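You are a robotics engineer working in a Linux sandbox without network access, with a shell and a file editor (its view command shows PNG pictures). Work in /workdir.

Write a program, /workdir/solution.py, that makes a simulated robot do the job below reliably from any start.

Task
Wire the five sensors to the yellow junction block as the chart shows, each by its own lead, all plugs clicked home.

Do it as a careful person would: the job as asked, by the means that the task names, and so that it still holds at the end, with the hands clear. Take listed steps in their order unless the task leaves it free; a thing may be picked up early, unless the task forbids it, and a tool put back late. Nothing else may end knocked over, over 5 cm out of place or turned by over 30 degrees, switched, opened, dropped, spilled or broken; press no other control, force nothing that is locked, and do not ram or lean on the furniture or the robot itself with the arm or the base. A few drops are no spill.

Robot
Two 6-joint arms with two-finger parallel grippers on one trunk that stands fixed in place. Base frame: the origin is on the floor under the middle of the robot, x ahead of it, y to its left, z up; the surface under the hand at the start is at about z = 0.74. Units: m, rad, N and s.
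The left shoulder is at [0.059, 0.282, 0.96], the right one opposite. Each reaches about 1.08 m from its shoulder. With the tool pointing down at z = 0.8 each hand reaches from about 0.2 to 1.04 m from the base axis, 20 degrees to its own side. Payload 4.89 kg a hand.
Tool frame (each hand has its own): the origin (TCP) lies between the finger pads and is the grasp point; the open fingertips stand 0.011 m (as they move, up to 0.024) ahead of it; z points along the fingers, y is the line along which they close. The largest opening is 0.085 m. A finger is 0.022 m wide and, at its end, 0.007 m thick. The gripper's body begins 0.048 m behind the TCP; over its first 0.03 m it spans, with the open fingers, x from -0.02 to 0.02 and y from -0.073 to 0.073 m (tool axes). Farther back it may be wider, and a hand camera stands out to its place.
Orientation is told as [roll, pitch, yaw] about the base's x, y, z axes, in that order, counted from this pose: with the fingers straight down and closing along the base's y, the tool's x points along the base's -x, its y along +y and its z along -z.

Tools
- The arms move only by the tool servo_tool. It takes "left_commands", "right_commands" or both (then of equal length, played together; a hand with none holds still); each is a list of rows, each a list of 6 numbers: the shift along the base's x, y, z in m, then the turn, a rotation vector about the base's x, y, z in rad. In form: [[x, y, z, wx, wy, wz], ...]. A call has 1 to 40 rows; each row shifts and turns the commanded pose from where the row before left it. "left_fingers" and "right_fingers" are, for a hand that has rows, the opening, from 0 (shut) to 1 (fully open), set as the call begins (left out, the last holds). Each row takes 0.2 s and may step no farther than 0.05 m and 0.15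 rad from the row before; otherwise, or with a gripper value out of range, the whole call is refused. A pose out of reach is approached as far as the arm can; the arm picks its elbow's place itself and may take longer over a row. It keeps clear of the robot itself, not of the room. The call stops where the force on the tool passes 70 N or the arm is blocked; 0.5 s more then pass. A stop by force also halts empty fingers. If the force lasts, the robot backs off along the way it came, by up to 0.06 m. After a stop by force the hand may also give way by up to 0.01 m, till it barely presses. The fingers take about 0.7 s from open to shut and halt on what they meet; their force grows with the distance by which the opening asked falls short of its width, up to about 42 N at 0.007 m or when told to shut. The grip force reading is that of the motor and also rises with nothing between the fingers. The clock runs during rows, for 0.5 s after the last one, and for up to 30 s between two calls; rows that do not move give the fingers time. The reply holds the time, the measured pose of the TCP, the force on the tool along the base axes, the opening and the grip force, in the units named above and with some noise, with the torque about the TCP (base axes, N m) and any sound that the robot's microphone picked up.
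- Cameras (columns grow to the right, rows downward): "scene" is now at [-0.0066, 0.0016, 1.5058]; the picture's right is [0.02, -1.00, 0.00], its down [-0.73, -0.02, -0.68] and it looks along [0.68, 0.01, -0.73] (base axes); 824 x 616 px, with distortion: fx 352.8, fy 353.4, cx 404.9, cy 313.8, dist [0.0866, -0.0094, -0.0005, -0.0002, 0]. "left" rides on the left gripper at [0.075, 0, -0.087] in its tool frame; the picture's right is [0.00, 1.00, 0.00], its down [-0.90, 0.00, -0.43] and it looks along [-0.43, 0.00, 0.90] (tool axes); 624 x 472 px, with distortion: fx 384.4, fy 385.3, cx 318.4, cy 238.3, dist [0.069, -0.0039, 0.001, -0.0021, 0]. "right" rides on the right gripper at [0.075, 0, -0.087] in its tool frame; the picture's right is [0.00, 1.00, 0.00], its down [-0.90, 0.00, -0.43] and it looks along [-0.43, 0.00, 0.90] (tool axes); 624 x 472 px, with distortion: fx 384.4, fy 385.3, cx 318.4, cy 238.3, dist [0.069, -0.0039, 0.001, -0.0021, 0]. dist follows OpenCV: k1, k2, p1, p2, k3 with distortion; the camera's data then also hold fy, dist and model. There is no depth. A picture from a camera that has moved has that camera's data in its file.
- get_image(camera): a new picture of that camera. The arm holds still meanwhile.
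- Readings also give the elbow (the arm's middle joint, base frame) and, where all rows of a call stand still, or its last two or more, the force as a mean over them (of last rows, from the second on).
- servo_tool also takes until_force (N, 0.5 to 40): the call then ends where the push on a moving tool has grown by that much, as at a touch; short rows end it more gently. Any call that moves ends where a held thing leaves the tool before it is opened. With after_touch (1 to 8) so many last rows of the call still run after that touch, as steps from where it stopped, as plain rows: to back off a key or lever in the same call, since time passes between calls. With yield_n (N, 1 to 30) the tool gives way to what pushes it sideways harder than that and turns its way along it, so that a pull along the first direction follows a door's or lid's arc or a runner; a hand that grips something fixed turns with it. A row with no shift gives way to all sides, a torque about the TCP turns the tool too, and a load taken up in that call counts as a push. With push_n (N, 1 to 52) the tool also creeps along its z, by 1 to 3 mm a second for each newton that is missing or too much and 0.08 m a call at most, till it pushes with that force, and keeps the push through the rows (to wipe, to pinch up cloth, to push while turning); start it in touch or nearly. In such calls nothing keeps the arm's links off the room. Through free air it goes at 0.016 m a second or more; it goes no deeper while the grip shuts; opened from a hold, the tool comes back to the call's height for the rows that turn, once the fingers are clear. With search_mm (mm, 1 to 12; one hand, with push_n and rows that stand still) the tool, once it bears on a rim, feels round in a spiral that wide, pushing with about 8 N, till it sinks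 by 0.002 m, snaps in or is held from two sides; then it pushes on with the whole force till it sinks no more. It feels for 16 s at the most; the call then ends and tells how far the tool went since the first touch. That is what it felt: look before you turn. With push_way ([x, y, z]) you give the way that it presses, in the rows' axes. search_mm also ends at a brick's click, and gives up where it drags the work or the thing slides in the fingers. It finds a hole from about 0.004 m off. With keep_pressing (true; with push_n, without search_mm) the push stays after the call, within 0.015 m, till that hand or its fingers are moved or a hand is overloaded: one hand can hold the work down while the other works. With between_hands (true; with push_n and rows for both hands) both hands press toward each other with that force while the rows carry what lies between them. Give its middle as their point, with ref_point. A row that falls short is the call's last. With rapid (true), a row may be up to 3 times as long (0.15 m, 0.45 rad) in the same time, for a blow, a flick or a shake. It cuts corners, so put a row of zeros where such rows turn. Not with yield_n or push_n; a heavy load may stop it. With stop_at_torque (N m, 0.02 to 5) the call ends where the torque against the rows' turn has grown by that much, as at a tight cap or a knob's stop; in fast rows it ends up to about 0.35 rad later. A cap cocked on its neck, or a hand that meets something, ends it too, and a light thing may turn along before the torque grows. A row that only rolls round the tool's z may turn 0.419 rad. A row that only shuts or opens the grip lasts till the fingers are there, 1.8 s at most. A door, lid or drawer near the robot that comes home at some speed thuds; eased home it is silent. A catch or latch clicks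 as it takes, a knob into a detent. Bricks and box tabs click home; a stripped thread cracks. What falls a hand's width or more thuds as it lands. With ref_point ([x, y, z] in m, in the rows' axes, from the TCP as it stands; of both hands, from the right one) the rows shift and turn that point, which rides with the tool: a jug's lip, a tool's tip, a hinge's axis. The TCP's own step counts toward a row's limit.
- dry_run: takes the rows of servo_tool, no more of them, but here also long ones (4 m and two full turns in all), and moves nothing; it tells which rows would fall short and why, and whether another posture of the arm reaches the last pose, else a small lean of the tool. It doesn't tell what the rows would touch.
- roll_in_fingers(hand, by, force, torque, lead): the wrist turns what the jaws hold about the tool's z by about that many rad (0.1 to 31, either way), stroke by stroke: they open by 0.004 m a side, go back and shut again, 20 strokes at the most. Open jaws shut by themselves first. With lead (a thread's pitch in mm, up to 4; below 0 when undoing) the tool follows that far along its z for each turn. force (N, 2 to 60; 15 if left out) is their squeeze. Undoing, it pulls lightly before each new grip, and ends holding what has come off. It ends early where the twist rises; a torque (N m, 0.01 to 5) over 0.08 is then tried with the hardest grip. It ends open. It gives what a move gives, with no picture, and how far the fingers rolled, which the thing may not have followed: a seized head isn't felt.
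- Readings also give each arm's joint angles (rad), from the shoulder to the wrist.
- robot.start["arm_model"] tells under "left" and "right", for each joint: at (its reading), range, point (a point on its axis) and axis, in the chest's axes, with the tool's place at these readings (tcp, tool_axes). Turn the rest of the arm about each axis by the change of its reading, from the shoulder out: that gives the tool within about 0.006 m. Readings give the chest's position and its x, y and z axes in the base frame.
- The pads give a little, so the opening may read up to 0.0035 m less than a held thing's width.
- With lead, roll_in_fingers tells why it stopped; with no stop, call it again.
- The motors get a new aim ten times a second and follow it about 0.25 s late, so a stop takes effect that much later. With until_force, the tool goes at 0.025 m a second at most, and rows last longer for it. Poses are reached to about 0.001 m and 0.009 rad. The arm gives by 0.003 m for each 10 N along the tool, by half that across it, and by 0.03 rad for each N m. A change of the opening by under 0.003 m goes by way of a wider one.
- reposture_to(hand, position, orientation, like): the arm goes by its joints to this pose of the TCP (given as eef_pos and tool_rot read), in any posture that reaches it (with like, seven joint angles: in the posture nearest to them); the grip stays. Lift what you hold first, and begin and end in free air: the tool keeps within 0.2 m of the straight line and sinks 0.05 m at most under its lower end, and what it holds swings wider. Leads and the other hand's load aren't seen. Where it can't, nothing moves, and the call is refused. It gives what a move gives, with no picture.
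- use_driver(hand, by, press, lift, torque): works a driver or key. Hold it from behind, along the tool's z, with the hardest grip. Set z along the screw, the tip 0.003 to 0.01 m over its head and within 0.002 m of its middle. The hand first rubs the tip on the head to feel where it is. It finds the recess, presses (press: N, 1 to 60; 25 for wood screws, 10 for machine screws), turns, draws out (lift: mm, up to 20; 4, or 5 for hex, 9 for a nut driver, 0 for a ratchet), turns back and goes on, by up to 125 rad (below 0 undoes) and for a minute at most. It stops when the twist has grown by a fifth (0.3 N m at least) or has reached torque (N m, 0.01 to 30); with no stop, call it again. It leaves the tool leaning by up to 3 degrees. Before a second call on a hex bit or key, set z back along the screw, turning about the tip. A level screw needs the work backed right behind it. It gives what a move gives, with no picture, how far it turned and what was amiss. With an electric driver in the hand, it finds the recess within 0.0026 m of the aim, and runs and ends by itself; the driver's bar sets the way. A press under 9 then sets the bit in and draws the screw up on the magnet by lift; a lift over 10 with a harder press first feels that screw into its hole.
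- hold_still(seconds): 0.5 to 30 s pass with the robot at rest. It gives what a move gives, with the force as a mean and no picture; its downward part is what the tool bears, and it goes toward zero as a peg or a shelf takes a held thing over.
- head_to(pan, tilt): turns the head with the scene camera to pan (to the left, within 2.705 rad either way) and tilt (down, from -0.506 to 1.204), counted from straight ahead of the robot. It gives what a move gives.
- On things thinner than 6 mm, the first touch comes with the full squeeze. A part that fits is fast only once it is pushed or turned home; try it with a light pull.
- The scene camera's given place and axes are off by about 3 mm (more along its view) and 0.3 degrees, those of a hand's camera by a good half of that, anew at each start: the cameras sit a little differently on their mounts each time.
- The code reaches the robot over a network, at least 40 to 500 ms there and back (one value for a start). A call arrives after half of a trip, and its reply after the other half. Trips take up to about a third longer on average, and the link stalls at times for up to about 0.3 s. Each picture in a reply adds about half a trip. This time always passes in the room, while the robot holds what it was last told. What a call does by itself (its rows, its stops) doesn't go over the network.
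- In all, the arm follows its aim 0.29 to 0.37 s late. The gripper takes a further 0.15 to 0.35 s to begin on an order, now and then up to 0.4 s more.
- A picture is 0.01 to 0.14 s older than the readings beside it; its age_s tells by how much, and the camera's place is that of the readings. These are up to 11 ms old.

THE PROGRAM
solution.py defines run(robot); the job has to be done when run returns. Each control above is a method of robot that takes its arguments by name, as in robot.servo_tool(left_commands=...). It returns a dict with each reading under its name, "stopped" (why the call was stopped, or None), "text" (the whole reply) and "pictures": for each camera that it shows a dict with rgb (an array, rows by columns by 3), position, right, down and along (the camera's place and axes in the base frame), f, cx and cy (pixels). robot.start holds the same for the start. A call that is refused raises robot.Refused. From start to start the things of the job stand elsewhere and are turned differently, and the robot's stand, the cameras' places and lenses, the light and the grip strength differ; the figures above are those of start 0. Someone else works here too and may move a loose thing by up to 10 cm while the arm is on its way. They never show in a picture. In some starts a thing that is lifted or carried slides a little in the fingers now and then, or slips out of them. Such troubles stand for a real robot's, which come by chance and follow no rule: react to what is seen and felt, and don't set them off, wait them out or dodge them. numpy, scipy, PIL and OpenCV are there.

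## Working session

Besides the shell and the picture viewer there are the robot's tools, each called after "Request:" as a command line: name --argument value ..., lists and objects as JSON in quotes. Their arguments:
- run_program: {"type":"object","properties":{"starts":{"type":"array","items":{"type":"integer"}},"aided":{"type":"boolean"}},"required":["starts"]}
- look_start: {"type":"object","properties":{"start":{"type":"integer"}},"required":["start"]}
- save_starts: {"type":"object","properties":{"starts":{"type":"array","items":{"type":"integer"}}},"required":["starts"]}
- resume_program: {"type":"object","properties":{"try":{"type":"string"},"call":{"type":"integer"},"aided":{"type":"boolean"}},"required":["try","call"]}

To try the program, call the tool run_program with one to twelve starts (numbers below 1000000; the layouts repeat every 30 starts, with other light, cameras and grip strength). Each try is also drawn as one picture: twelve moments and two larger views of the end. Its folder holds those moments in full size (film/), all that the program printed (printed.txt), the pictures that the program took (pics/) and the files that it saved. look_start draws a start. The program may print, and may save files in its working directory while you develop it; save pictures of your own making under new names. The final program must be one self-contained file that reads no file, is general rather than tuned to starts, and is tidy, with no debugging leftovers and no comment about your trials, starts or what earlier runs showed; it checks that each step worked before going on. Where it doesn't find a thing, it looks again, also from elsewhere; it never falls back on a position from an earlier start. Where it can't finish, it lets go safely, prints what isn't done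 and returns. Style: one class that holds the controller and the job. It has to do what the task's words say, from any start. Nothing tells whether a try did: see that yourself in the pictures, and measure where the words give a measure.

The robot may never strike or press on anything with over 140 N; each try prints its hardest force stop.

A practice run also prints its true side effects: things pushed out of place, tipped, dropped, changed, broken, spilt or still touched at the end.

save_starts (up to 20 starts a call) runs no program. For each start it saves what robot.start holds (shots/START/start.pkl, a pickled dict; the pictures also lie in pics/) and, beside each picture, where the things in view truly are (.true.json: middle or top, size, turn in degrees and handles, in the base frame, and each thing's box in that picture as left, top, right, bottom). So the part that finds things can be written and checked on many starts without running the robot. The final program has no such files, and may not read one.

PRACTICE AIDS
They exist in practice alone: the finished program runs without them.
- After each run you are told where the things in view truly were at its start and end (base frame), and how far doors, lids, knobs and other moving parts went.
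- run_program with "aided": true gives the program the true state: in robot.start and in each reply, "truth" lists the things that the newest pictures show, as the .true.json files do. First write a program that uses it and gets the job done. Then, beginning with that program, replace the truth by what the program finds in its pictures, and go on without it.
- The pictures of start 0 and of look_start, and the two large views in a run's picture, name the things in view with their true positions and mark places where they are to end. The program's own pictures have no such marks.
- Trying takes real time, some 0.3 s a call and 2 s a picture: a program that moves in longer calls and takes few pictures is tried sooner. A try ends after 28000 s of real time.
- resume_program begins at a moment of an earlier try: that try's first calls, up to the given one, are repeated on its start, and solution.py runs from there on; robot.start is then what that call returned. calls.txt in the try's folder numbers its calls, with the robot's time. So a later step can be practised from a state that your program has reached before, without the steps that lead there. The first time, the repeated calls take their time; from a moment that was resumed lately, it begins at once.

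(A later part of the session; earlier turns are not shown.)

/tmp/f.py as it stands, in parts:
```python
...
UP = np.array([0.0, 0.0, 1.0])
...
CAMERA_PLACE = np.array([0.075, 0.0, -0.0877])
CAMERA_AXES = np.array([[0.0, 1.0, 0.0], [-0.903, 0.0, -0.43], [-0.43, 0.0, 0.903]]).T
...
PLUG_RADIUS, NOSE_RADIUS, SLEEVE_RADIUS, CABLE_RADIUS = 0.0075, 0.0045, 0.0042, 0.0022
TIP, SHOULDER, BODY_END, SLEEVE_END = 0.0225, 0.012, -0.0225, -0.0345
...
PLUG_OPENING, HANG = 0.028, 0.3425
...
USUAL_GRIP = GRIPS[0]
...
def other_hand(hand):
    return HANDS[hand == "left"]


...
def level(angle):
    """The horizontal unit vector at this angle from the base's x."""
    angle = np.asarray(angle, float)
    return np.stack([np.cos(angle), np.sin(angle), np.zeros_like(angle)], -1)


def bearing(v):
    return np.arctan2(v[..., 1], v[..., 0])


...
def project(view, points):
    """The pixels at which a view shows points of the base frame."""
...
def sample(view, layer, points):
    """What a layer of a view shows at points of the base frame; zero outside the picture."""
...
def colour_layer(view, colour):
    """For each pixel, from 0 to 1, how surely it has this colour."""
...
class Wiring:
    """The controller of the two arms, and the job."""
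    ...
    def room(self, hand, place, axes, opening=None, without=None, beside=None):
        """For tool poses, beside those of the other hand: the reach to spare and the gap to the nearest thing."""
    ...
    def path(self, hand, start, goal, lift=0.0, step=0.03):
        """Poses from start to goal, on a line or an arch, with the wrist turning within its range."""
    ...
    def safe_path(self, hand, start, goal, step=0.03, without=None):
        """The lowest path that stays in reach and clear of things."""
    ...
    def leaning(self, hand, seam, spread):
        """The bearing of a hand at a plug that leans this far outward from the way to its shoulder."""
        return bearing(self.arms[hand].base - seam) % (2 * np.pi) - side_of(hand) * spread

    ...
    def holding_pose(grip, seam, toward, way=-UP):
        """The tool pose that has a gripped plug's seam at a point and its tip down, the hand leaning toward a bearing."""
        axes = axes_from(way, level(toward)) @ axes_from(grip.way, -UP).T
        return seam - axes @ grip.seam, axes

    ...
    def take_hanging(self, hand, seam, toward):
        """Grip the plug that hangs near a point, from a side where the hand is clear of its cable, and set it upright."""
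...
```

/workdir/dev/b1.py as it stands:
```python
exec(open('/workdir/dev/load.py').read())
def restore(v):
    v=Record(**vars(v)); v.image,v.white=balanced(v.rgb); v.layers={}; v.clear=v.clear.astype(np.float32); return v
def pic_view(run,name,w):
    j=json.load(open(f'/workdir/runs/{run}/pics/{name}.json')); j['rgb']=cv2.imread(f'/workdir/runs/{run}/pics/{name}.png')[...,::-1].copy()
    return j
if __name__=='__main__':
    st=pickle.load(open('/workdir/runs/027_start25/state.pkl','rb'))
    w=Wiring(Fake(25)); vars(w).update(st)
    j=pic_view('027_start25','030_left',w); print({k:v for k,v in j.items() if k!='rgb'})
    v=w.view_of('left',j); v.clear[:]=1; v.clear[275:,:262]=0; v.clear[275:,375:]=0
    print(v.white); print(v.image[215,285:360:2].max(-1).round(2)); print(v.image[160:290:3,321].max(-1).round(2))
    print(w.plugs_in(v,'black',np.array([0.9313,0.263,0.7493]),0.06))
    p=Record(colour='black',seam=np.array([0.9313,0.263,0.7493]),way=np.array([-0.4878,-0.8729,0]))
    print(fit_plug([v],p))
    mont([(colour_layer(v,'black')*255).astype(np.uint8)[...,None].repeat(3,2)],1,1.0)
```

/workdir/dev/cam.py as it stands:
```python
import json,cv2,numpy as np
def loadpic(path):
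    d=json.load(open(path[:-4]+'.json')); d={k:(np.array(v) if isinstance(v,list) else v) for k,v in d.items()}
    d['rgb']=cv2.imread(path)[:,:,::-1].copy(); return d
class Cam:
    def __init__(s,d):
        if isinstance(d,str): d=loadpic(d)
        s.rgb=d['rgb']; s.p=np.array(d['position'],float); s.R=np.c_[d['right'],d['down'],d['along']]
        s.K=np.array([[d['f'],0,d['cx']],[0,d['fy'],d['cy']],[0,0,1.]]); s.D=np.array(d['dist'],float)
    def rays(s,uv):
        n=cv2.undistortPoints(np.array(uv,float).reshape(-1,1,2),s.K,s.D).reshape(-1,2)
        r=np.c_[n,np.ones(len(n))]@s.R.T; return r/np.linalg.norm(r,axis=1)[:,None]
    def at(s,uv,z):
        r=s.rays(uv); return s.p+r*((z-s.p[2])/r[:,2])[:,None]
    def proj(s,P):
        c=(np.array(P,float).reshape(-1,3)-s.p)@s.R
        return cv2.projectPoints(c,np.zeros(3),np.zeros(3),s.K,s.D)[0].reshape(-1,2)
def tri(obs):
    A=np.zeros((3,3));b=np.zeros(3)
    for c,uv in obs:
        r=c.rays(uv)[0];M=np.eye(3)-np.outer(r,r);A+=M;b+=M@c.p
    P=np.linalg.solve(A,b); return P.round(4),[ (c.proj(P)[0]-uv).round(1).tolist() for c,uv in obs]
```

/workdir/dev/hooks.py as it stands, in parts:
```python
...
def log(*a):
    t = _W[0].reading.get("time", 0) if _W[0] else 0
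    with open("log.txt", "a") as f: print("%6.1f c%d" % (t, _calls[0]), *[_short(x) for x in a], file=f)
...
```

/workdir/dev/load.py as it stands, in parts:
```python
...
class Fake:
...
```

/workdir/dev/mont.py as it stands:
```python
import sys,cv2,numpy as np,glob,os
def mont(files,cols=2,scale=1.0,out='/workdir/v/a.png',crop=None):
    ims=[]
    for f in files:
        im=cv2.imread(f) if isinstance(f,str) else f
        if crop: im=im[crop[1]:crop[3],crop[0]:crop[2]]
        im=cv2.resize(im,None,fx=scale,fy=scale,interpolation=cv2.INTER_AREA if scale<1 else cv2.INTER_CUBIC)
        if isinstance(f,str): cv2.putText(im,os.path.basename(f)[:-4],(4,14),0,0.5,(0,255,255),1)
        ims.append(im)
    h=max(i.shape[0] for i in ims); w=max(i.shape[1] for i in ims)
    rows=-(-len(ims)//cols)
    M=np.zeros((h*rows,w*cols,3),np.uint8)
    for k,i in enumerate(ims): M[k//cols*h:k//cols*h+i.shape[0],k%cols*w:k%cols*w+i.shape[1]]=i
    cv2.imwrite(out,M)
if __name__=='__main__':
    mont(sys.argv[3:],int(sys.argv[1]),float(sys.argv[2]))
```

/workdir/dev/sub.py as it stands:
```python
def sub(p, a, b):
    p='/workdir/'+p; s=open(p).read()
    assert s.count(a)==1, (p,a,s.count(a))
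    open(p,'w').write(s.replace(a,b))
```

View /workdir/v/a.png

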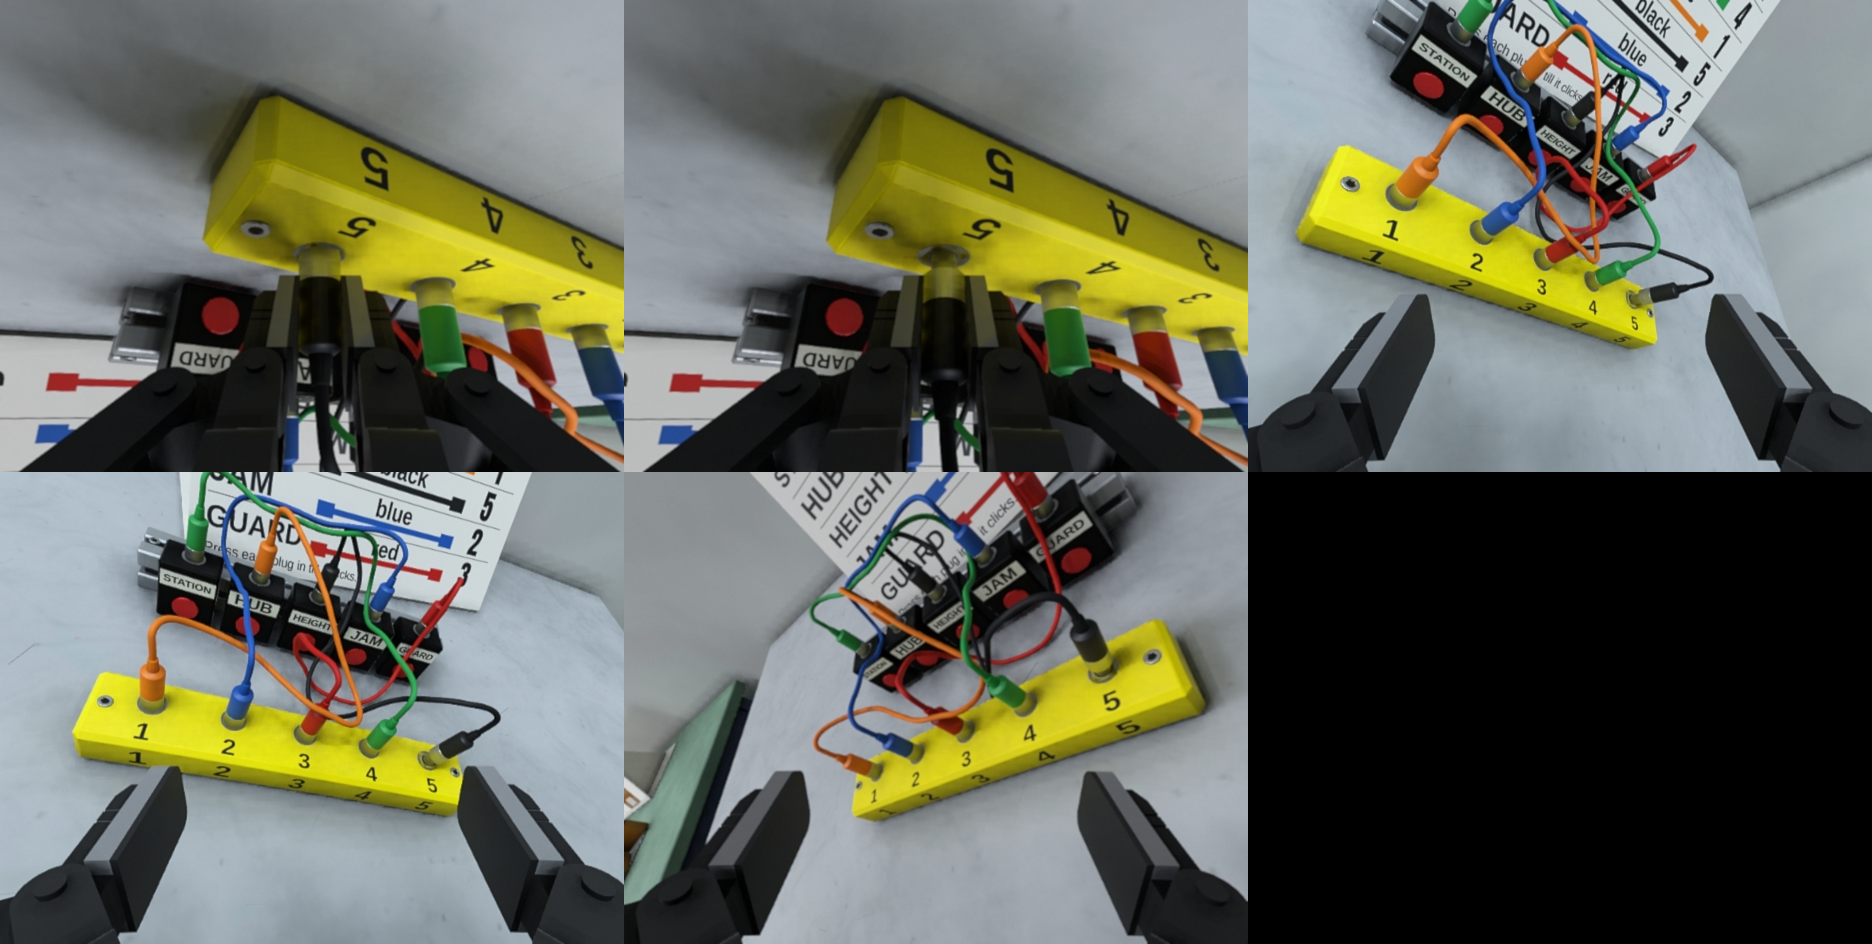

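```bash
cd /workdir/dev && cat load.py; python - <<'E'
exec(open('/workdir/dev/b1.py').read().split("if __name__")[0])
import pickle
h=pickle.load(open('../runs/031_start174/held.pkl','rb'))
ims=[cv2.resize(cv2.cvtColor(x['view'].rgb,cv2.COLOR_RGB2BGR)[100:400,160:460],(500,500),interpolation=cv2.INTER_CUBIC) for x in h if x['call'] in (180,)]
s=pickle.load(open('../runs/031_start174/seats.pkl','rb'))
for q in s:
  for v in q['views'][:3]:
    p=project(v,q['sockets']['sensor',0]+[0,0,0.01]).astype(int)
    im=cv2.copyMakeBorder(cv2.cvtColor(v.rgb,cv2.COLOR_RGB2BGR),60,60,60,60,0)[p[1]:p[1]+120,p[0]:p[0]+120]
    ims.append(cv2.resize(im,(500,500),interpolation=cv2.INTER_CUBIC))
ims=ims[:6]
cv2.imwrite('../v/a.png',np.vstack([np.hstack(ims[:3]),np.hstack(ims[3:6])]))
E
```

```text
import glob,pickle,json,sys,time,numpy as np
def log(*a): print(*a)
src=''.join(open(f).read() for f in sorted(glob.glob('/workdir/src/*.py')))
exec(compile(src,'sol','exec'),globals())
class Fake:
    def __init__(s,n): s.start=pickle.load(open(f'/workdir/shots/{n}/start.pkl','rb'))
from mont import mont
from cam import loadpic
np.set_printoptions(suppress=True,linewidth=200)
def show(v,P): return (np.clip(sample(v,v.image,P),0,1.3)*190).astype(np.uint8)[...,::-1].copy()
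def survey(n):
    V,c,a,_=pickle.load(open(f'/workdir/runs/009_start{n}/views.pkl','rb'))
    w=Wiring(Fake(n)); w.sockets,w.mount,w.table,w.centre,w.axes,w.solids=pickle.load(open(f'/workdir/runs/009_start{n}/w.pkl','rb'))
    for v in V[1:]: w.place_view(v,w.mount[v.camera]); v.layers={}
    return w,V
```

View /workdir/v/a.png

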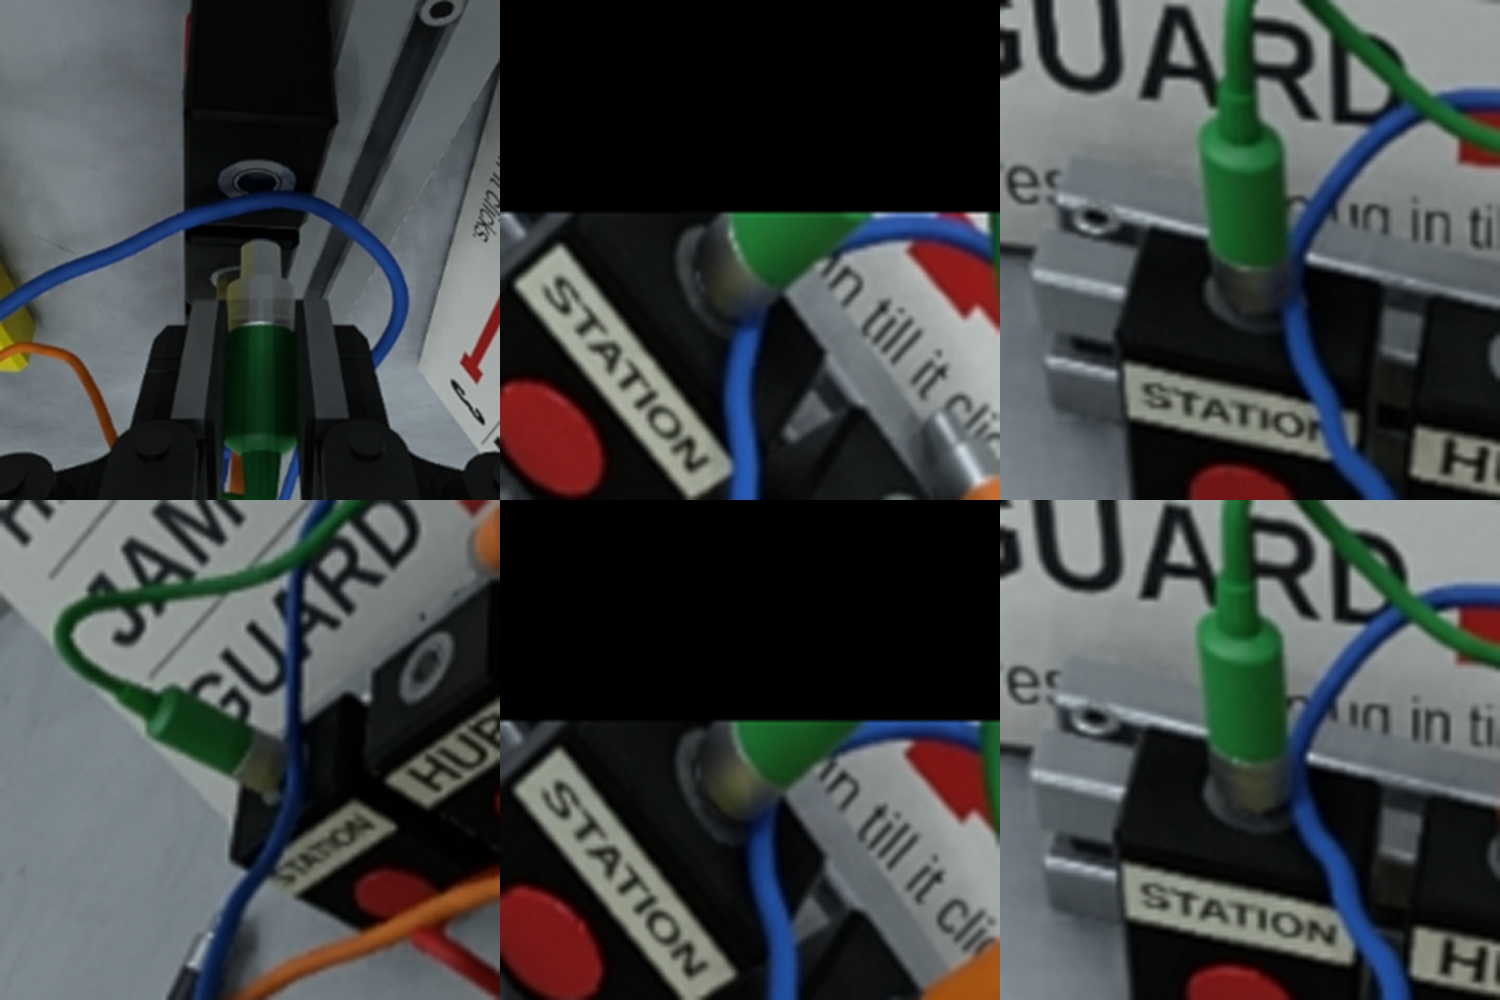

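```bash
cd /workdir/dev && cat > s7.py <<'E'
exec(open('/workdir/dev/b1.py').read().split("if __name__")[0])
def samples():
    out=[]
    for d in sorted(glob.glob('/workdir/runs/03[01]_*')):
        st=pickle.load(open(d+'/state.pkl','rb'))
        for h in pickle.load(open(d+'/held.pkl','rb')):
            P,R=h['pose']; seam=P+R@h['held'].seam
            for key,s in st['sockets'].items():
                if h['tag']=='grip' and np.linalg.norm(seam-s-SHOULDER*UP)<0.002 and h['truth']:
                    T=sorted(h['truth'],key=lambda t:np.linalg.norm(t['centre']-seam))[0]
                    out.append((restore(h['view']),h['held'].colour,key,s,round(1000*(T['centre'][2]-(0.819 if key[0]=='sensor' else 0.789))),T['tilt'],d[-12:],h['width']))
    return out
def strip(v,s,n=25,w=0.9):
    face=s+PLUG_RADIUS*level(bearing(v.place-s)+np.linspace(-w,w,n))
    return face+np.arange(0.03,-0.004,-0.00025)[:,None,None]*UP
if __name__=='__main__':
    S=samples(); print(len(S)); S.sort(key=lambda x:(x[1],x[2][0],x[4]))
    ims=[]
    for v,c,key,s,z,t,d,w in S:
        im=cv2.resize((np.clip(sample(v,v.image,strip(v,s)),0,1)**0.7*255).astype(np.uint8)[...,::-1].copy(),None,fx=2,fy=2)
        cv2.line(im,(0,144),(8,144),(255,255,255),1); cv2.putText(im,'%d/%d'%(z,t),(0,12),0,0.4,(0,255,255),1); ims.append(np.pad(im,((2,2),(2,2),(0,0))))
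    mont(ims,30,1.0)
E
python s7.py
```

```text
71
```

View /workdir/v/a.png

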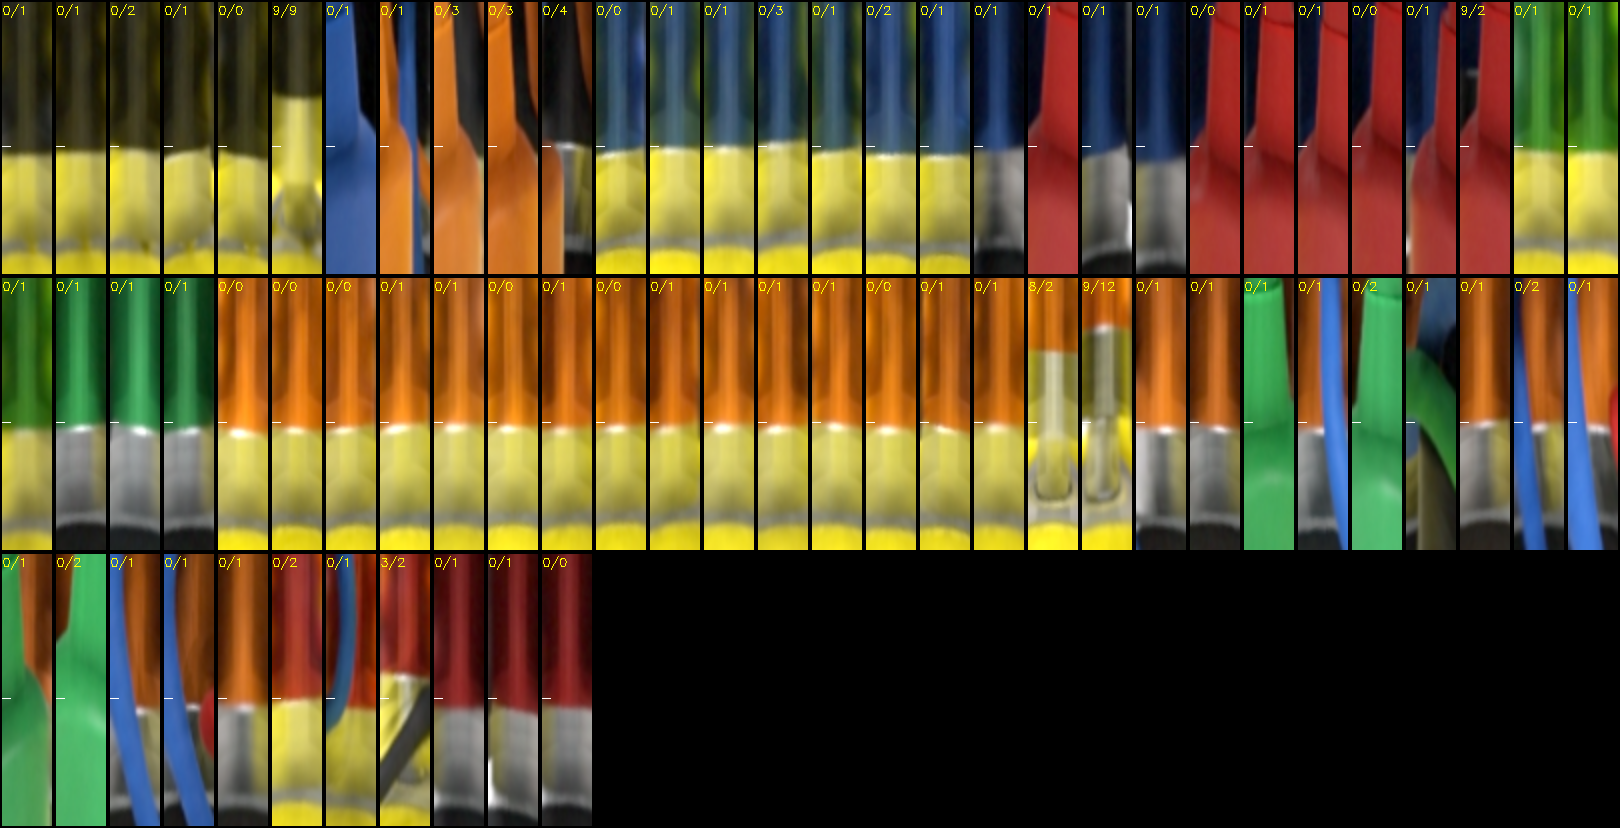

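```bash
cd /workdir/dev && cat > s8.py <<'E'
exec(open('/workdir/dev/b1.py').read().split("if __name__")[0])
H=np.arange(0.004,0.026,0.00025)
def steps(v,c,s):
    face=s+PLUG_RADIUS*level(bearing(v.place-s)+np.linspace(-0.7,0.7,9))
    P=face+H[:,None,None]*UP
    L=colour_layer(v,c)
    d=np.linspace(0.0005,0.003,6)[:,None,None,None]*UP
    return (sample(v,L,P+d).mean(0)-sample(v,L,P-d).mean(0)).mean(1)
rows=[]
for run in sorted(sum([glob.glob('/workdir/runs/'+r+'_*') for r in ('029','030','031')],[])):
    try: S=pickle.load(open(run+'/seats.pkl','rb'))
    except Exception: continue
    for s in S:
        V=[restore(v) for v in s['views']]
        for key,c in s['plugged'].items():
            T=sorted([t for t in s['truth'] if t['name']==c+' plug'],key=lambda t:np.linalg.norm(np.array(t['centre'])-s['sockets'][key]-[0,0,0.018]))
            if not T: continue
            z=round(1000*(T[0]['centre'][2]-(0.819 if key[0]=='sensor' else 0.789)))
            R=np.array([steps(v,c,s['sockets'][key]) for v in V])
            rows.append((run[-12:],s['call'],key,c,z,T[0]['tilt'],(H[R.argmax(1)]*1000-12).round(1),R.max(1).round(2),R))
pickle.dump(rows,open('/tmp/rows.pkl','wb'))
import collections
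D=collections.defaultdict(list)
for r in rows:
    if r[4]==0: D[r[2],r[3]].append(np.r_[r[6],r[7]])
for k in sorted(D):
    A=np.array([a for a in D[k] if len(a)==6]); print(k,len(A),' | '.join('%s n%d'%(np.percentile(A[A[:,3+j]>0.5,j],[0,10,50,90,100]).round(1),(A[:,3+j]>0.5).sum()) if (A[:,3+j]>0.5).any() else '-' for j in range(3)))
for r in rows:
    if r[4]>0: print(*r[:8])
E
python s8.py
```

```text
(('port', 0), 'orange') 45 [-2.  -1.6 -0.5  1.   2.3] n45 | [-2.  -1.5  0.   1.4  2.3] n45 | [-1.2 -1.  -0.2  0.5  1.5] n45
(('port', 1), 'blue') 48 [-0.7 -0.1  0.8  1.8  2.3] n44 | [-0.5  0.3  1.3  2.8  4.5] n40 | [1.3 1.5 2.3 3.2 5. ] n46
(('port', 2), 'red') 41 [-0.2  0.1  1.   2.   3.3] n35 | [-0.2  0.   1.6  2.5  2.8] n24 | [ 1.   1.4  2.3  2.9 13.8] n18
(('port', 3), 'green') 37 [-0.5 -0.1  0.8  2.   2.5] n37 | [-0.5  0.   1.   2.3  3.8] n32 | [1.3 1.8 2.5 3.3 3.5] n15
(('port', 4), 'black') 48 [-0.5 -0.2  1.3  1.8  2.8] n41 | [-0.5 -0.2  1.3  2.   3. ] n22 | -
(('sensor', 0), 'green') 35 [-1.7 -1.4 -0.5  0.3  0.8] n35 | [-2.2 -1.5 -0.5  0.4  0.8] n35 | [-1.2 -0.7  0.   0.5  9. ] n31
(('sensor', 1), 'orange') 44 [-4.  -2.7 -1.7 -0.2  6.3] n41 | [-5.2 -3.2 -2.  -0.2  5.3] n41 | [-8.  -3.2 -1.7 -1.   7.3] n31
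(('sensor', 2), 'black') 50 [-1.5 -1.  -0.5  0.4  6. ] n26 | [-1.5 -1.2 -0.5  0.7 13.8] n23 | [-2.2 -1.8 -1.  -0.7 -0.5] n17
(('sensor', 3), 'blue') 47 [-2.  -1.3 -0.6  0.3  1.5] n38 | [-2.  -1.5 -0.7  0.5  1.3] n42 | [-1.2 -1.   0.   0.8 13.3] n39
(('sensor', 4), 'red') 43 [-3.2 -2.  -1.4 -0.5  4. ] n42 | [-2.7 -2.2 -1.2 -0.5  0.8] n42 | [-2.  -1.9 -1.  -0.5  0.3] n43
030_start167 407 ('port', 4) black 9 11 [11.8 12.3 10.3] [0.69 0.6  0.14]
030_start168 400 ('port', 0) orange 9 2 [ 8.8  8.  10.3] [0.77 0.73 0.73]
030_start168 423 ('port', 0) orange 1 2 [1.3 0.5 2.3] [0.73 0.75 0.68]
030_start170 398 ('port', 0) orange 8 19 [13.8 13.8 12. ] [0.02 0.   0.37]
031_start174 299 ('sensor', 0) green 3 4 [1.8 1.5 3.5] [0.91 0.84 0.8 ]
031_start174 438 ('sensor', 0) green 3 3 [2.3 2.5 4. ] [0.86 0.84 0.84]
031_start175 509 ('port', 2) red 1 1 [2.  2.5 3.5] [0.74 0.61 0.68]
031_start175 509 ('sensor', 1) orange 1 2 [-1.  -1.7 -0.2] [0.82 0.87 0.53]
031_start175 690 ('port', 2) red 3 4 [4.5 7.8 4.5] [0.63 0.39 0.53]
031_start175 690 ('sensor', 1) orange 1 2 [-1.  -1.5 -1.5] [0.87 0.82 0.81]
031_start175 830 ('sensor', 1) orange 1 2 [-1.2 -1.7  1.3] [0.83 0.87 0.73]
031_start176 292 ('port', 1) blue 8 24 [-0.5 -0.5  4.3] [0.26 0.25 0.34]
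031_start177 287 ('port', 0) orange 3 35 [13.5  1.  -4.7] [0.03 0.1  0.52]
031_start177 476 ('port', 2) red 1 2 [4.  4.8 5. ] [0.77 0.52 0.54]
031_start178 298 ('sensor', 3) blue 8 8 [7.3 6.  6. ] [0.67 0.78 0.55]
031_start178 384 ('sensor', 3) blue 2 2 [1.5 1.5 2.5] [0.9  0.88 0.59]
```

```bash
cd /workdir && sed -n '/def safe_path/,/def travel/p' src/30_arm.py; python - <<'E'
import glob,re,collections
C=collections.Counter()
for f in sorted(glob.glob('runs/02[6-9]_*/log.txt')+glob.glob('runs/03[01]_*/log.txt')):
    seq=[]
    for l in open(f):
        if 'INJECT' in l: seq.append('INJ')
        if 'did not click' in l: seq.append(l.split()[4][:3]+'x')
        if 'shifted' in l: seq.append('shift')
        if 'push True' in l and seq and seq[-1]!='ok' and seq[-1]!='INJ': seq.append('ok')
        if 'meeting' in l and seq and seq[-1] not in('ok','INJ'): seq.append('regrasp')
    if [s for s in seq if s!='INJ']: print(f[5:-8],' '.join(seq))
E
grep -h "no clear way" runs/02[6-9]_*/log.txt runs/03[01]_*/log.txt | wc -l;  grep -B3 "no clear way" runs/02[6-9]_*/log.txt runs/03[01]_*/log.txt | cut -c1-170
```

```text
    def safe_path(self, hand, start, goal, step=0.03, without=None):
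        """The lowest path that stays in reach and clear of things."""
        best, best_merit = None, 0.0
        ends = self.room(hand, *(np.array(part) for part in zip(start, goal)), without=without)
        middle = np.r_[(start[0][:2] + goal[0][:2]) / 2 - 0.12 * unit(goal[0] - self.arms[hand].base)[:2],
                       max(start[0][2], goal[0][2], self.table + 0.24)]
        angles = (self.posture(hand, *start).angles + self.posture(hand, *goal).angles) / 2
        detour = (middle, self.axes_at(angles))
        options = [self.path(hand, start, goal, lift, step) for lift in (0.0, 0.01, 0.05, 0.1, 0.16)]
        options.append(self.path(hand, start, detour, 0.01, step) + self.path(hand, detour, goal, 0.01, step))
        for poses in options:
            places, axes = (np.array(part) for part in zip(*poses))
            reach, gap = self.room(hand, places, axes, without=without)
            from_ends = [np.linalg.norm(places - end[0], axis=1) for end in (start, goal)]
            wanted = np.minimum.reduce([np.full(len(poses), 0.05)] + [0.8 * e + 0.3 * d for e, d in zip(ends[1], from_ends)])
            merit = min((gap - wanted).min() + 0.05, 0.05 + 5 * (reach.min() - min(0.004, ends[0].min() - 0.001)))
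            if merit >= 0.05:
                return poses
            if merit > best_merit and gap.min() > min(0.004, ends[1].min() - 0.001) and reach.min() > -0.003:
                best, best_merit = poses, merit
        return best

    def travel(self, hand, place, axes, step=0.035, rest=1):
026_start1 blux blux blux regrasp ok
027_start1 grex ok
027_start16 orax orax ok
027_start19 grex ok
027_start21 blux blux blux regrasp blux blux blux regrasp blux blux blux regrasp blux blux
028_start13 blax ok
028_start17 blux ok
028_start18 orax ok
028_start21 blux blux ok
028_start23 orax orax ok blux ok
028_start24 blux blux blux blux blux regrasp blux blux ok
028_start25 blux blux blux blux blux regrasp regrasp regrasp regrasp regrasp regrasp regrasp ok
028_start45 blux blux blux blux blux regrasp regrasp blux blux blux blux blux regrasp regrasp blux blux blux blux blux regrasp regrasp blux blux blux blux blux
029_start122 grex ok
029_start123 grex shift regrasp grex ok
029_start126 orax ok
029_start128 grex ok
029_start141 redx redx shift regrasp regrasp regrasp regrasp regrasp regrasp regrasp ok
030_start162 grex ok
030_start166 INJ grex ok
030_start168 grex ok INJ
030_start170 INJ orax regrasp regrasp regrasp regrasp regrasp regrasp regrasp regrasp regrasp regrasp
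030_start172 orax regrasp ok INJ
031_start167 blax blax blax blax blax regrasp regrasp regrasp
031_start175 INJ orax orax orax orax ok blux regrasp regrasp regrasp ok
031_start176 INJ blux ok
031_start177 INJ orax ok grex ok
031_start179 INJ grex ok redx shift regrasp ok
7
runs/028_start23/log.txt-1010.8 c352   leaning left ('port', 1) 33.0 0.01 0.0977
runs/028_start23/log.txt-1014.5 c353   meeting [0.04, -0.24, 0.15, 0.3, -0.3, 0.042] 0.0368 2.4963
runs/028_start23/log.txt-1023.6 c357    !  ['right hand out of reach, approached as far as the arm can: row 1 (row 1: joint 4 at its end (1 is at the shoulder); short by 
runs/028_start23/log.txt:1024.9 c357 TROUBLE no clear way for the right hand
--
runs/028_start45/log.txt-1006.1 c372   meeting [0.04, 0.24, 0.11, -0.3, 0.6, 0.062] 0.0892 0.8237
runs/028_start45/log.txt-1035.9 c382   hang off [18. -3. 33.] err [-0.6 -0.1  0.2] tilt 50.0 49 doubt 0.0138
runs/028_start45/log.txt-1035.9 c382   take -0.8 0.0063 0.0127 3.024 57.0
runs/028_start45/log.txt:1035.9 c382 TROUBLE no clear way for the right hand
--
runs/028_start45/log.txt-1358.2 c519   meeting [0.04, 0.24, 0.11, -0.3, 0.6, 0.062] 0.0826 0.8196
runs/028_start45/log.txt-1388.3 c529   hang off [17. -5. 25.] err [-0.  -0.   0.7] tilt 43.8 44 doubt 0.0184
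runs/028_start45/log.txt-1388.3 c529   take -0.9 0.0287 0.016 1.7265 57.0
runs/028_start45/log.txt:1388.3 c529 TROUBLE no clear way for the right hand
--
runs/028_start45/log.txt-1684.6 c661   meeting [0.04, 0.24, 0.11, -0.3, 0.6, 0.062] 0.0827 0.8175
runs/028_start45/log.txt-1714.6 c671   hang off [16. -4. 21.] err [-0.2 -0.3  0.3] tilt 41.2 40 doubt 0.0189
runs/028_start45/log.txt-1714.6 c671   take -0.9 0.0381 0.0172 1.65 57.0
runs/028_start45/log.txt:1714.6 c671 TROUBLE no clear way for the right hand
--
runs/031_start167/log.txt- 736.5 c268   hang off [ 24. -15.  32.] err [-0.5  0.4  1.2] tilt 52.1 50 doubt 0.1361
runs/031_start167/log.txt- 743.8 c270   hang off [ 24. -15.  32.] err [-0.6  0.7  1.3] tilt 52.4 50 doubt 0.1362
runs/031_start167/log.txt- 743.8 c270   take 1.1 0.0303 0.0067 0.6406 35.0
runs/031_start167/log.txt: 743.8 c270 TROUBLE no clear way for the left hand 
--
runs/031_start167/log.txt- 795.5 c285   hang off [25. 10. 31.] err [-0.5  0.2  0.6] tilt 52.3 50 doubt 0.1426
runs/031_start167/log.txt- 803.1 c287   hang off [25. 10. 31.] err [-0.5  0.3  0.6] tilt 52.3 50 doubt 0.1426
runs/031_start167/log.txt- 803.1 c287   take 0.8 0.0518 0.0107 1.6 57.0
runs/031_start167/log.txt: 803.1 c287 TROUBLE no clear way for the left hand 
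--
runs/031_start173/log.txt- 286.0 c113   leaning left ('port', 1) 33.0 0.0103 0.0977
runs/031_start173/log.txt- 289.0 c114   meeting [0.04, -0.24, 0.15, 0.3, -0.3, 0.042] 0.0357 2.5347
runs/031_start173/log.txt- 296.7 c118    !  ['right hand out of reach, approached as far as the arm can: row 1 (row 1: joint 4 at its end (1 is at the shoulder); short by
runs/031_start173/log.txt: 297.6 c118 TROUBLE no clear way for the right hand 
```

```bash
cd /workdir/dev && cat > k2.py <<'E'
exec(open('/workdir/dev/b1.py').read().split("if __name__")[0])
def note_hanging(*a): pass
def case(run,n,idx,keeper,m):
    st=pickle.load(open(f'/workdir/runs/{run}/state.pkl','rb')); w=Wiring(Fake(n)); vars(w).update(st)
    H=pickle.load(open(f'/workdir/runs/{run}/hang.pkl','rb')); h=[x for x in H if x['plug'] and abs(x['plug'].doubt-idx)<1e-4][-1]
    taker=other_hand(keeper); low=h['seam']; own=w.leaning(keeper,low,m[0]); toward=w.leaning(taker,low,m[1])
    w.held={keeper:Record(colour=h['colour'],seam=USUAL_GRIP.seam,way=USUAL_GRIP.way,sound=True)}; w.plugged={}
    w.aim[keeper]=w.holding_pose(USUAL_GRIP,low+HANG*UP+0.02*level(own),own); w.opening[keeper]=0
    v=h['views'][-1]; axes=v.given[1]@CAMERA_AXES.T; axes=Rotation.from_matrix(axes).as_matrix(); w.aim[taker]=(v.given[0]-axes@CAMERA_PLACE,axes)
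    w.watch_hanging=lambda *a: h['plug']
    def travel(hand,place,axes,**k):
        start=w.aim[hand]; print('ends',w.room(hand,*(np.array(p) for p in zip(start,(place,axes)))), 'path',w.safe_path(hand,start,(place,axes)) is not None)
        for lift in (0,0.05,0.16):
            P,A=(np.array(p) for p in zip(*w.path(hand,start,(place,axes),lift)))
            r,g=w.room(hand,P,A); c=w.cables; w.cables=[]; g2=w.room(hand,P,A)[1]; w.cables=c
            print(lift,'reach',r.min().round(3),'gap',g.min().round(3),'w/o cable',g2.min().round(3))
        raise Trouble
    w.travel=travel
    try: w.take_hanging(taker,low,toward)
    except Trouble: pass
case('031_start167',17,0.1362,'right',(-0.3,0.6))
case('031_start167',17,0.1426,'right',(0.6,0.6))
case('028_start45',15,0.0138,'left',(-0.3,0.6))
case('028_start45',15,0.0184,'left',(-0.3,0.6))
case('028_start45',15,0.0189,'left',(-0.3,0.6))
E
python k2.py
```

```text
  take 1.1000000000000023 0.030337651201807314 0.006697856846713004 0.6406429459861 34.999999999999964
ends (array([0.09573549, 0.045412  ]), array([0.11817535, 0.0766224 ])) path False
0 reach 0.045 gap -0.05 w/o cable -0.05
0.05 reach 0.029 gap -0.079 w/o cable -0.079
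0.16 reach -0.02 gap -0.095 w/o cable -0.095
  take 0.800000000000002 0.05177900852116202 0.01067379441328804 1.600000000000001 56.999999999999986
ends (array([0.11071181, 0.1154525 ]), array([0.08024786, 0.046279  ])) path False
0 reach 0.103 gap -0.009 w/o cable -0.009
0.05 reach 0.071 gap -0.04 w/o cable -0.04
0.16 reach 0.018 gap -0.044 w/o cable -0.044
  take -0.7999999999999994 0.006266461730120243 0.012738351179363477 3.024012296192785 57.00000000000001
ends (array([0.12893347, 0.07099428]), array([0.10917868, 0.03354488])) path False
0 reach 0.071 gap -0.027 w/o cable -0.027
0.05 reach 0.04 gap -0.065 w/o cable -0.065
0.16 reach -0.004 gap -0.105 w/o cable -0.105
  take -0.7999999999999994 0.03490477811966397 0.016115421171772695 1.5999999999999996 56.999999999999986
ends (array([0.12686902, 0.10089456]), array([0.10560268, 0.02121642])) path False
0 reach 0.101 gap -0.011 w/o cable -0.011
0.05 reach 0.069 gap -0.062 w/o cable -0.062
0.16 reach 0.024 gap -0.084 w/o cable -0.084
  take -0.6999999999999993 0.04893823642279527 0.009522998009913044 1.5499999999999996 56.99999999999999
ends (array([0.12781048, 0.11917081]), array([0.10564891, 0.00714846])) path False
0 reach 0.119 gap 0.004 w/o cable 0.004
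0.05 reach 0.086 gap -0.049 w/o cable -0.049
0.16 reach 0.039 gap -0.065 w/o cable -0.065
```

```bash
cd /workdir/dev && python - <<'E'
from sub import sub
sub('src/30_arm.py','''        options.append(self.path(hand, start, detour, 0.01, step) + self.path(hand, detour, goal, 0.01, step))
''','''        options.append(self.path(hand, start, detour, 0.01, step) + self.path(hand, detour, goal, 0.01, step))
        away = level(bearing(start[0] + goal[0] - 2 * self.aim[other_hand(hand)][0]))
        for distance in (0.06, 0.12, 0.2):
            stops = [start, (start[0] + distance * away, start[1]), (goal[0] + distance * away, goal[1]), goal]
            options.append([pose for leg in zip(stops, stops[1:]) for pose in self.path(hand, *leg, step=step)])
''')
sub('src/30_arm.py','"""The lowest path that stays in reach and clear of things."""','"""The lowest path that stays in reach and clear of things; or else one round them, or away from the other hand."""')
E
python k2.py | grep -E "take|ends"; grep -n "without=" ../src/*.py | cut -c1-160; sed -n '/270.[0-9] c/,/330.[0-9] c/p' ../runs/031_start173/log.txt | cut -c1-250 | head; grep -B12 -A8 "no clear way" ../runs/031_start173/log.txt | cut -c1-250
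```

```text
  take 1.1000000000000023 0.030337651201807314 0.006697856846713004 0.6406429459861 34.999999999999964
ends (array([0.09573549, 0.045412  ]), array([0.11817535, 0.0766224 ])) path True
  take 0.800000000000002 0.05177900852116202 0.01067379441328804 1.600000000000001 56.999999999999986
ends (array([0.11071181, 0.1154525 ]), array([0.08024786, 0.046279  ])) path True
  take -0.7999999999999994 0.006266461730120243 0.012738351179363477 3.024012296192785 57.00000000000001
ends (array([0.12893347, 0.07099428]), array([0.10917868, 0.03354488])) path True
  take -0.7999999999999994 0.03490477811966397 0.016115421171772695 1.5999999999999996 56.999999999999986
ends (array([0.12686902, 0.10089456]), array([0.10560268, 0.02121642])) path True
  take -0.6999999999999993 0.04893823642279527 0.009522998009913044 1.5499999999999996 56.99999999999999
ends (array([0.12781048, 0.11917081]), array([0.10564891, 0.00714846])) path True
../src/30_arm.py:83:    def room(self, hand, place, axes, opening=None, without=None, beside=None):
../src/30_arm.py:175:    def safe_path(self, hand, start, goal, step=0.03, without=None):
../src/30_arm.py:178:        ends = self.room(hand, *(np.array(part) for part in zip(start, goal)), without=without)
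../src/30_arm.py:191:            reach, gap = self.room(hand, places, axes, without=without)
 239.9 c94   held grip [-0.4  0.4  0.9] tilt 90.0 91 width 0.0147
 242.0 c95 STEP blue ['right'] False
 242.0 c95   meeting [0.08, -0.24, 0.11, 0.3, 0.6, 0.058] 0.049 1.0981
 272.7 c105   hang off [ 11. -29.   1.] err [ 0.  -0.2  0.9] tilt 1.9 3 doubt 0.0156
 272.7 c105   take 0.0 0.0813 0.0053 0.5226 35.0
 284.6 c111   grip left 0.015 32.9 {colour=blue seam=[0.0026 0.     0.0261] way=[0.5727 0.     0.8198] sound=True}
 284.6 c112   held grip [-0.2  0.5  1.1] tilt 1.9 2 width 0.015
 286.0 c113 STEP blue ['right', 'left'] False
 286.0 c113   leaning right ('sensor', 3) -135.0 -0.0436 -0.015
 286.0 c113   leaning left ('port', 1) 33.0 0.0103 0.0977
 289.0 c114   meeting [0.04, -0.24, 0.15, 0.3, -0.3, 0.042] 0.0357 2.5347
 296.7 c118    !  ['right hand out of reach, approached as far as the arm can: row 1 (row 1: joint 4 at its end (1 is at the shoulder); short by 0.009 m and 0.0 rad)']
 297.6 c118 TROUBLE no clear way for the right hand 
 297.6 c119    !  ['right hand out of reach, approached as far as the arm can: row 1 (row 1: joint 4 at its end (1 is at the shoulder); short by 0.008 m and 0.0 rad)']
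 299.4 c119   back None 0.0058 False [-1.2  0.2 -1.1] [0.05, 0.02, 0.03]
 299.4 c119 STEP blue ['left'] False
 302.9 c120   meeting [0.04, 0.24, 0.15, 1.2, 0.6, 0.085] 0.0547 1.8481
 336.1 c130   hang off [ -4. -24.   7.] err [-0.1 -0.2 -0.5] tilt 35.3 36 doubt 0.0212
 336.1 c130   take 0.0 0.0808 0.0075 0.0 35.0
 349.1 c136   grip right 0.0148 32.8 {colour=blue seam=[ 0.0039 -0.      0.0258] way=[ 0.5705 -0.      0.8213] sound=True}
 349.1 c137   held grip [-0.4 -0.1 -0.3] tilt 35.5 35 width 0.0148
```

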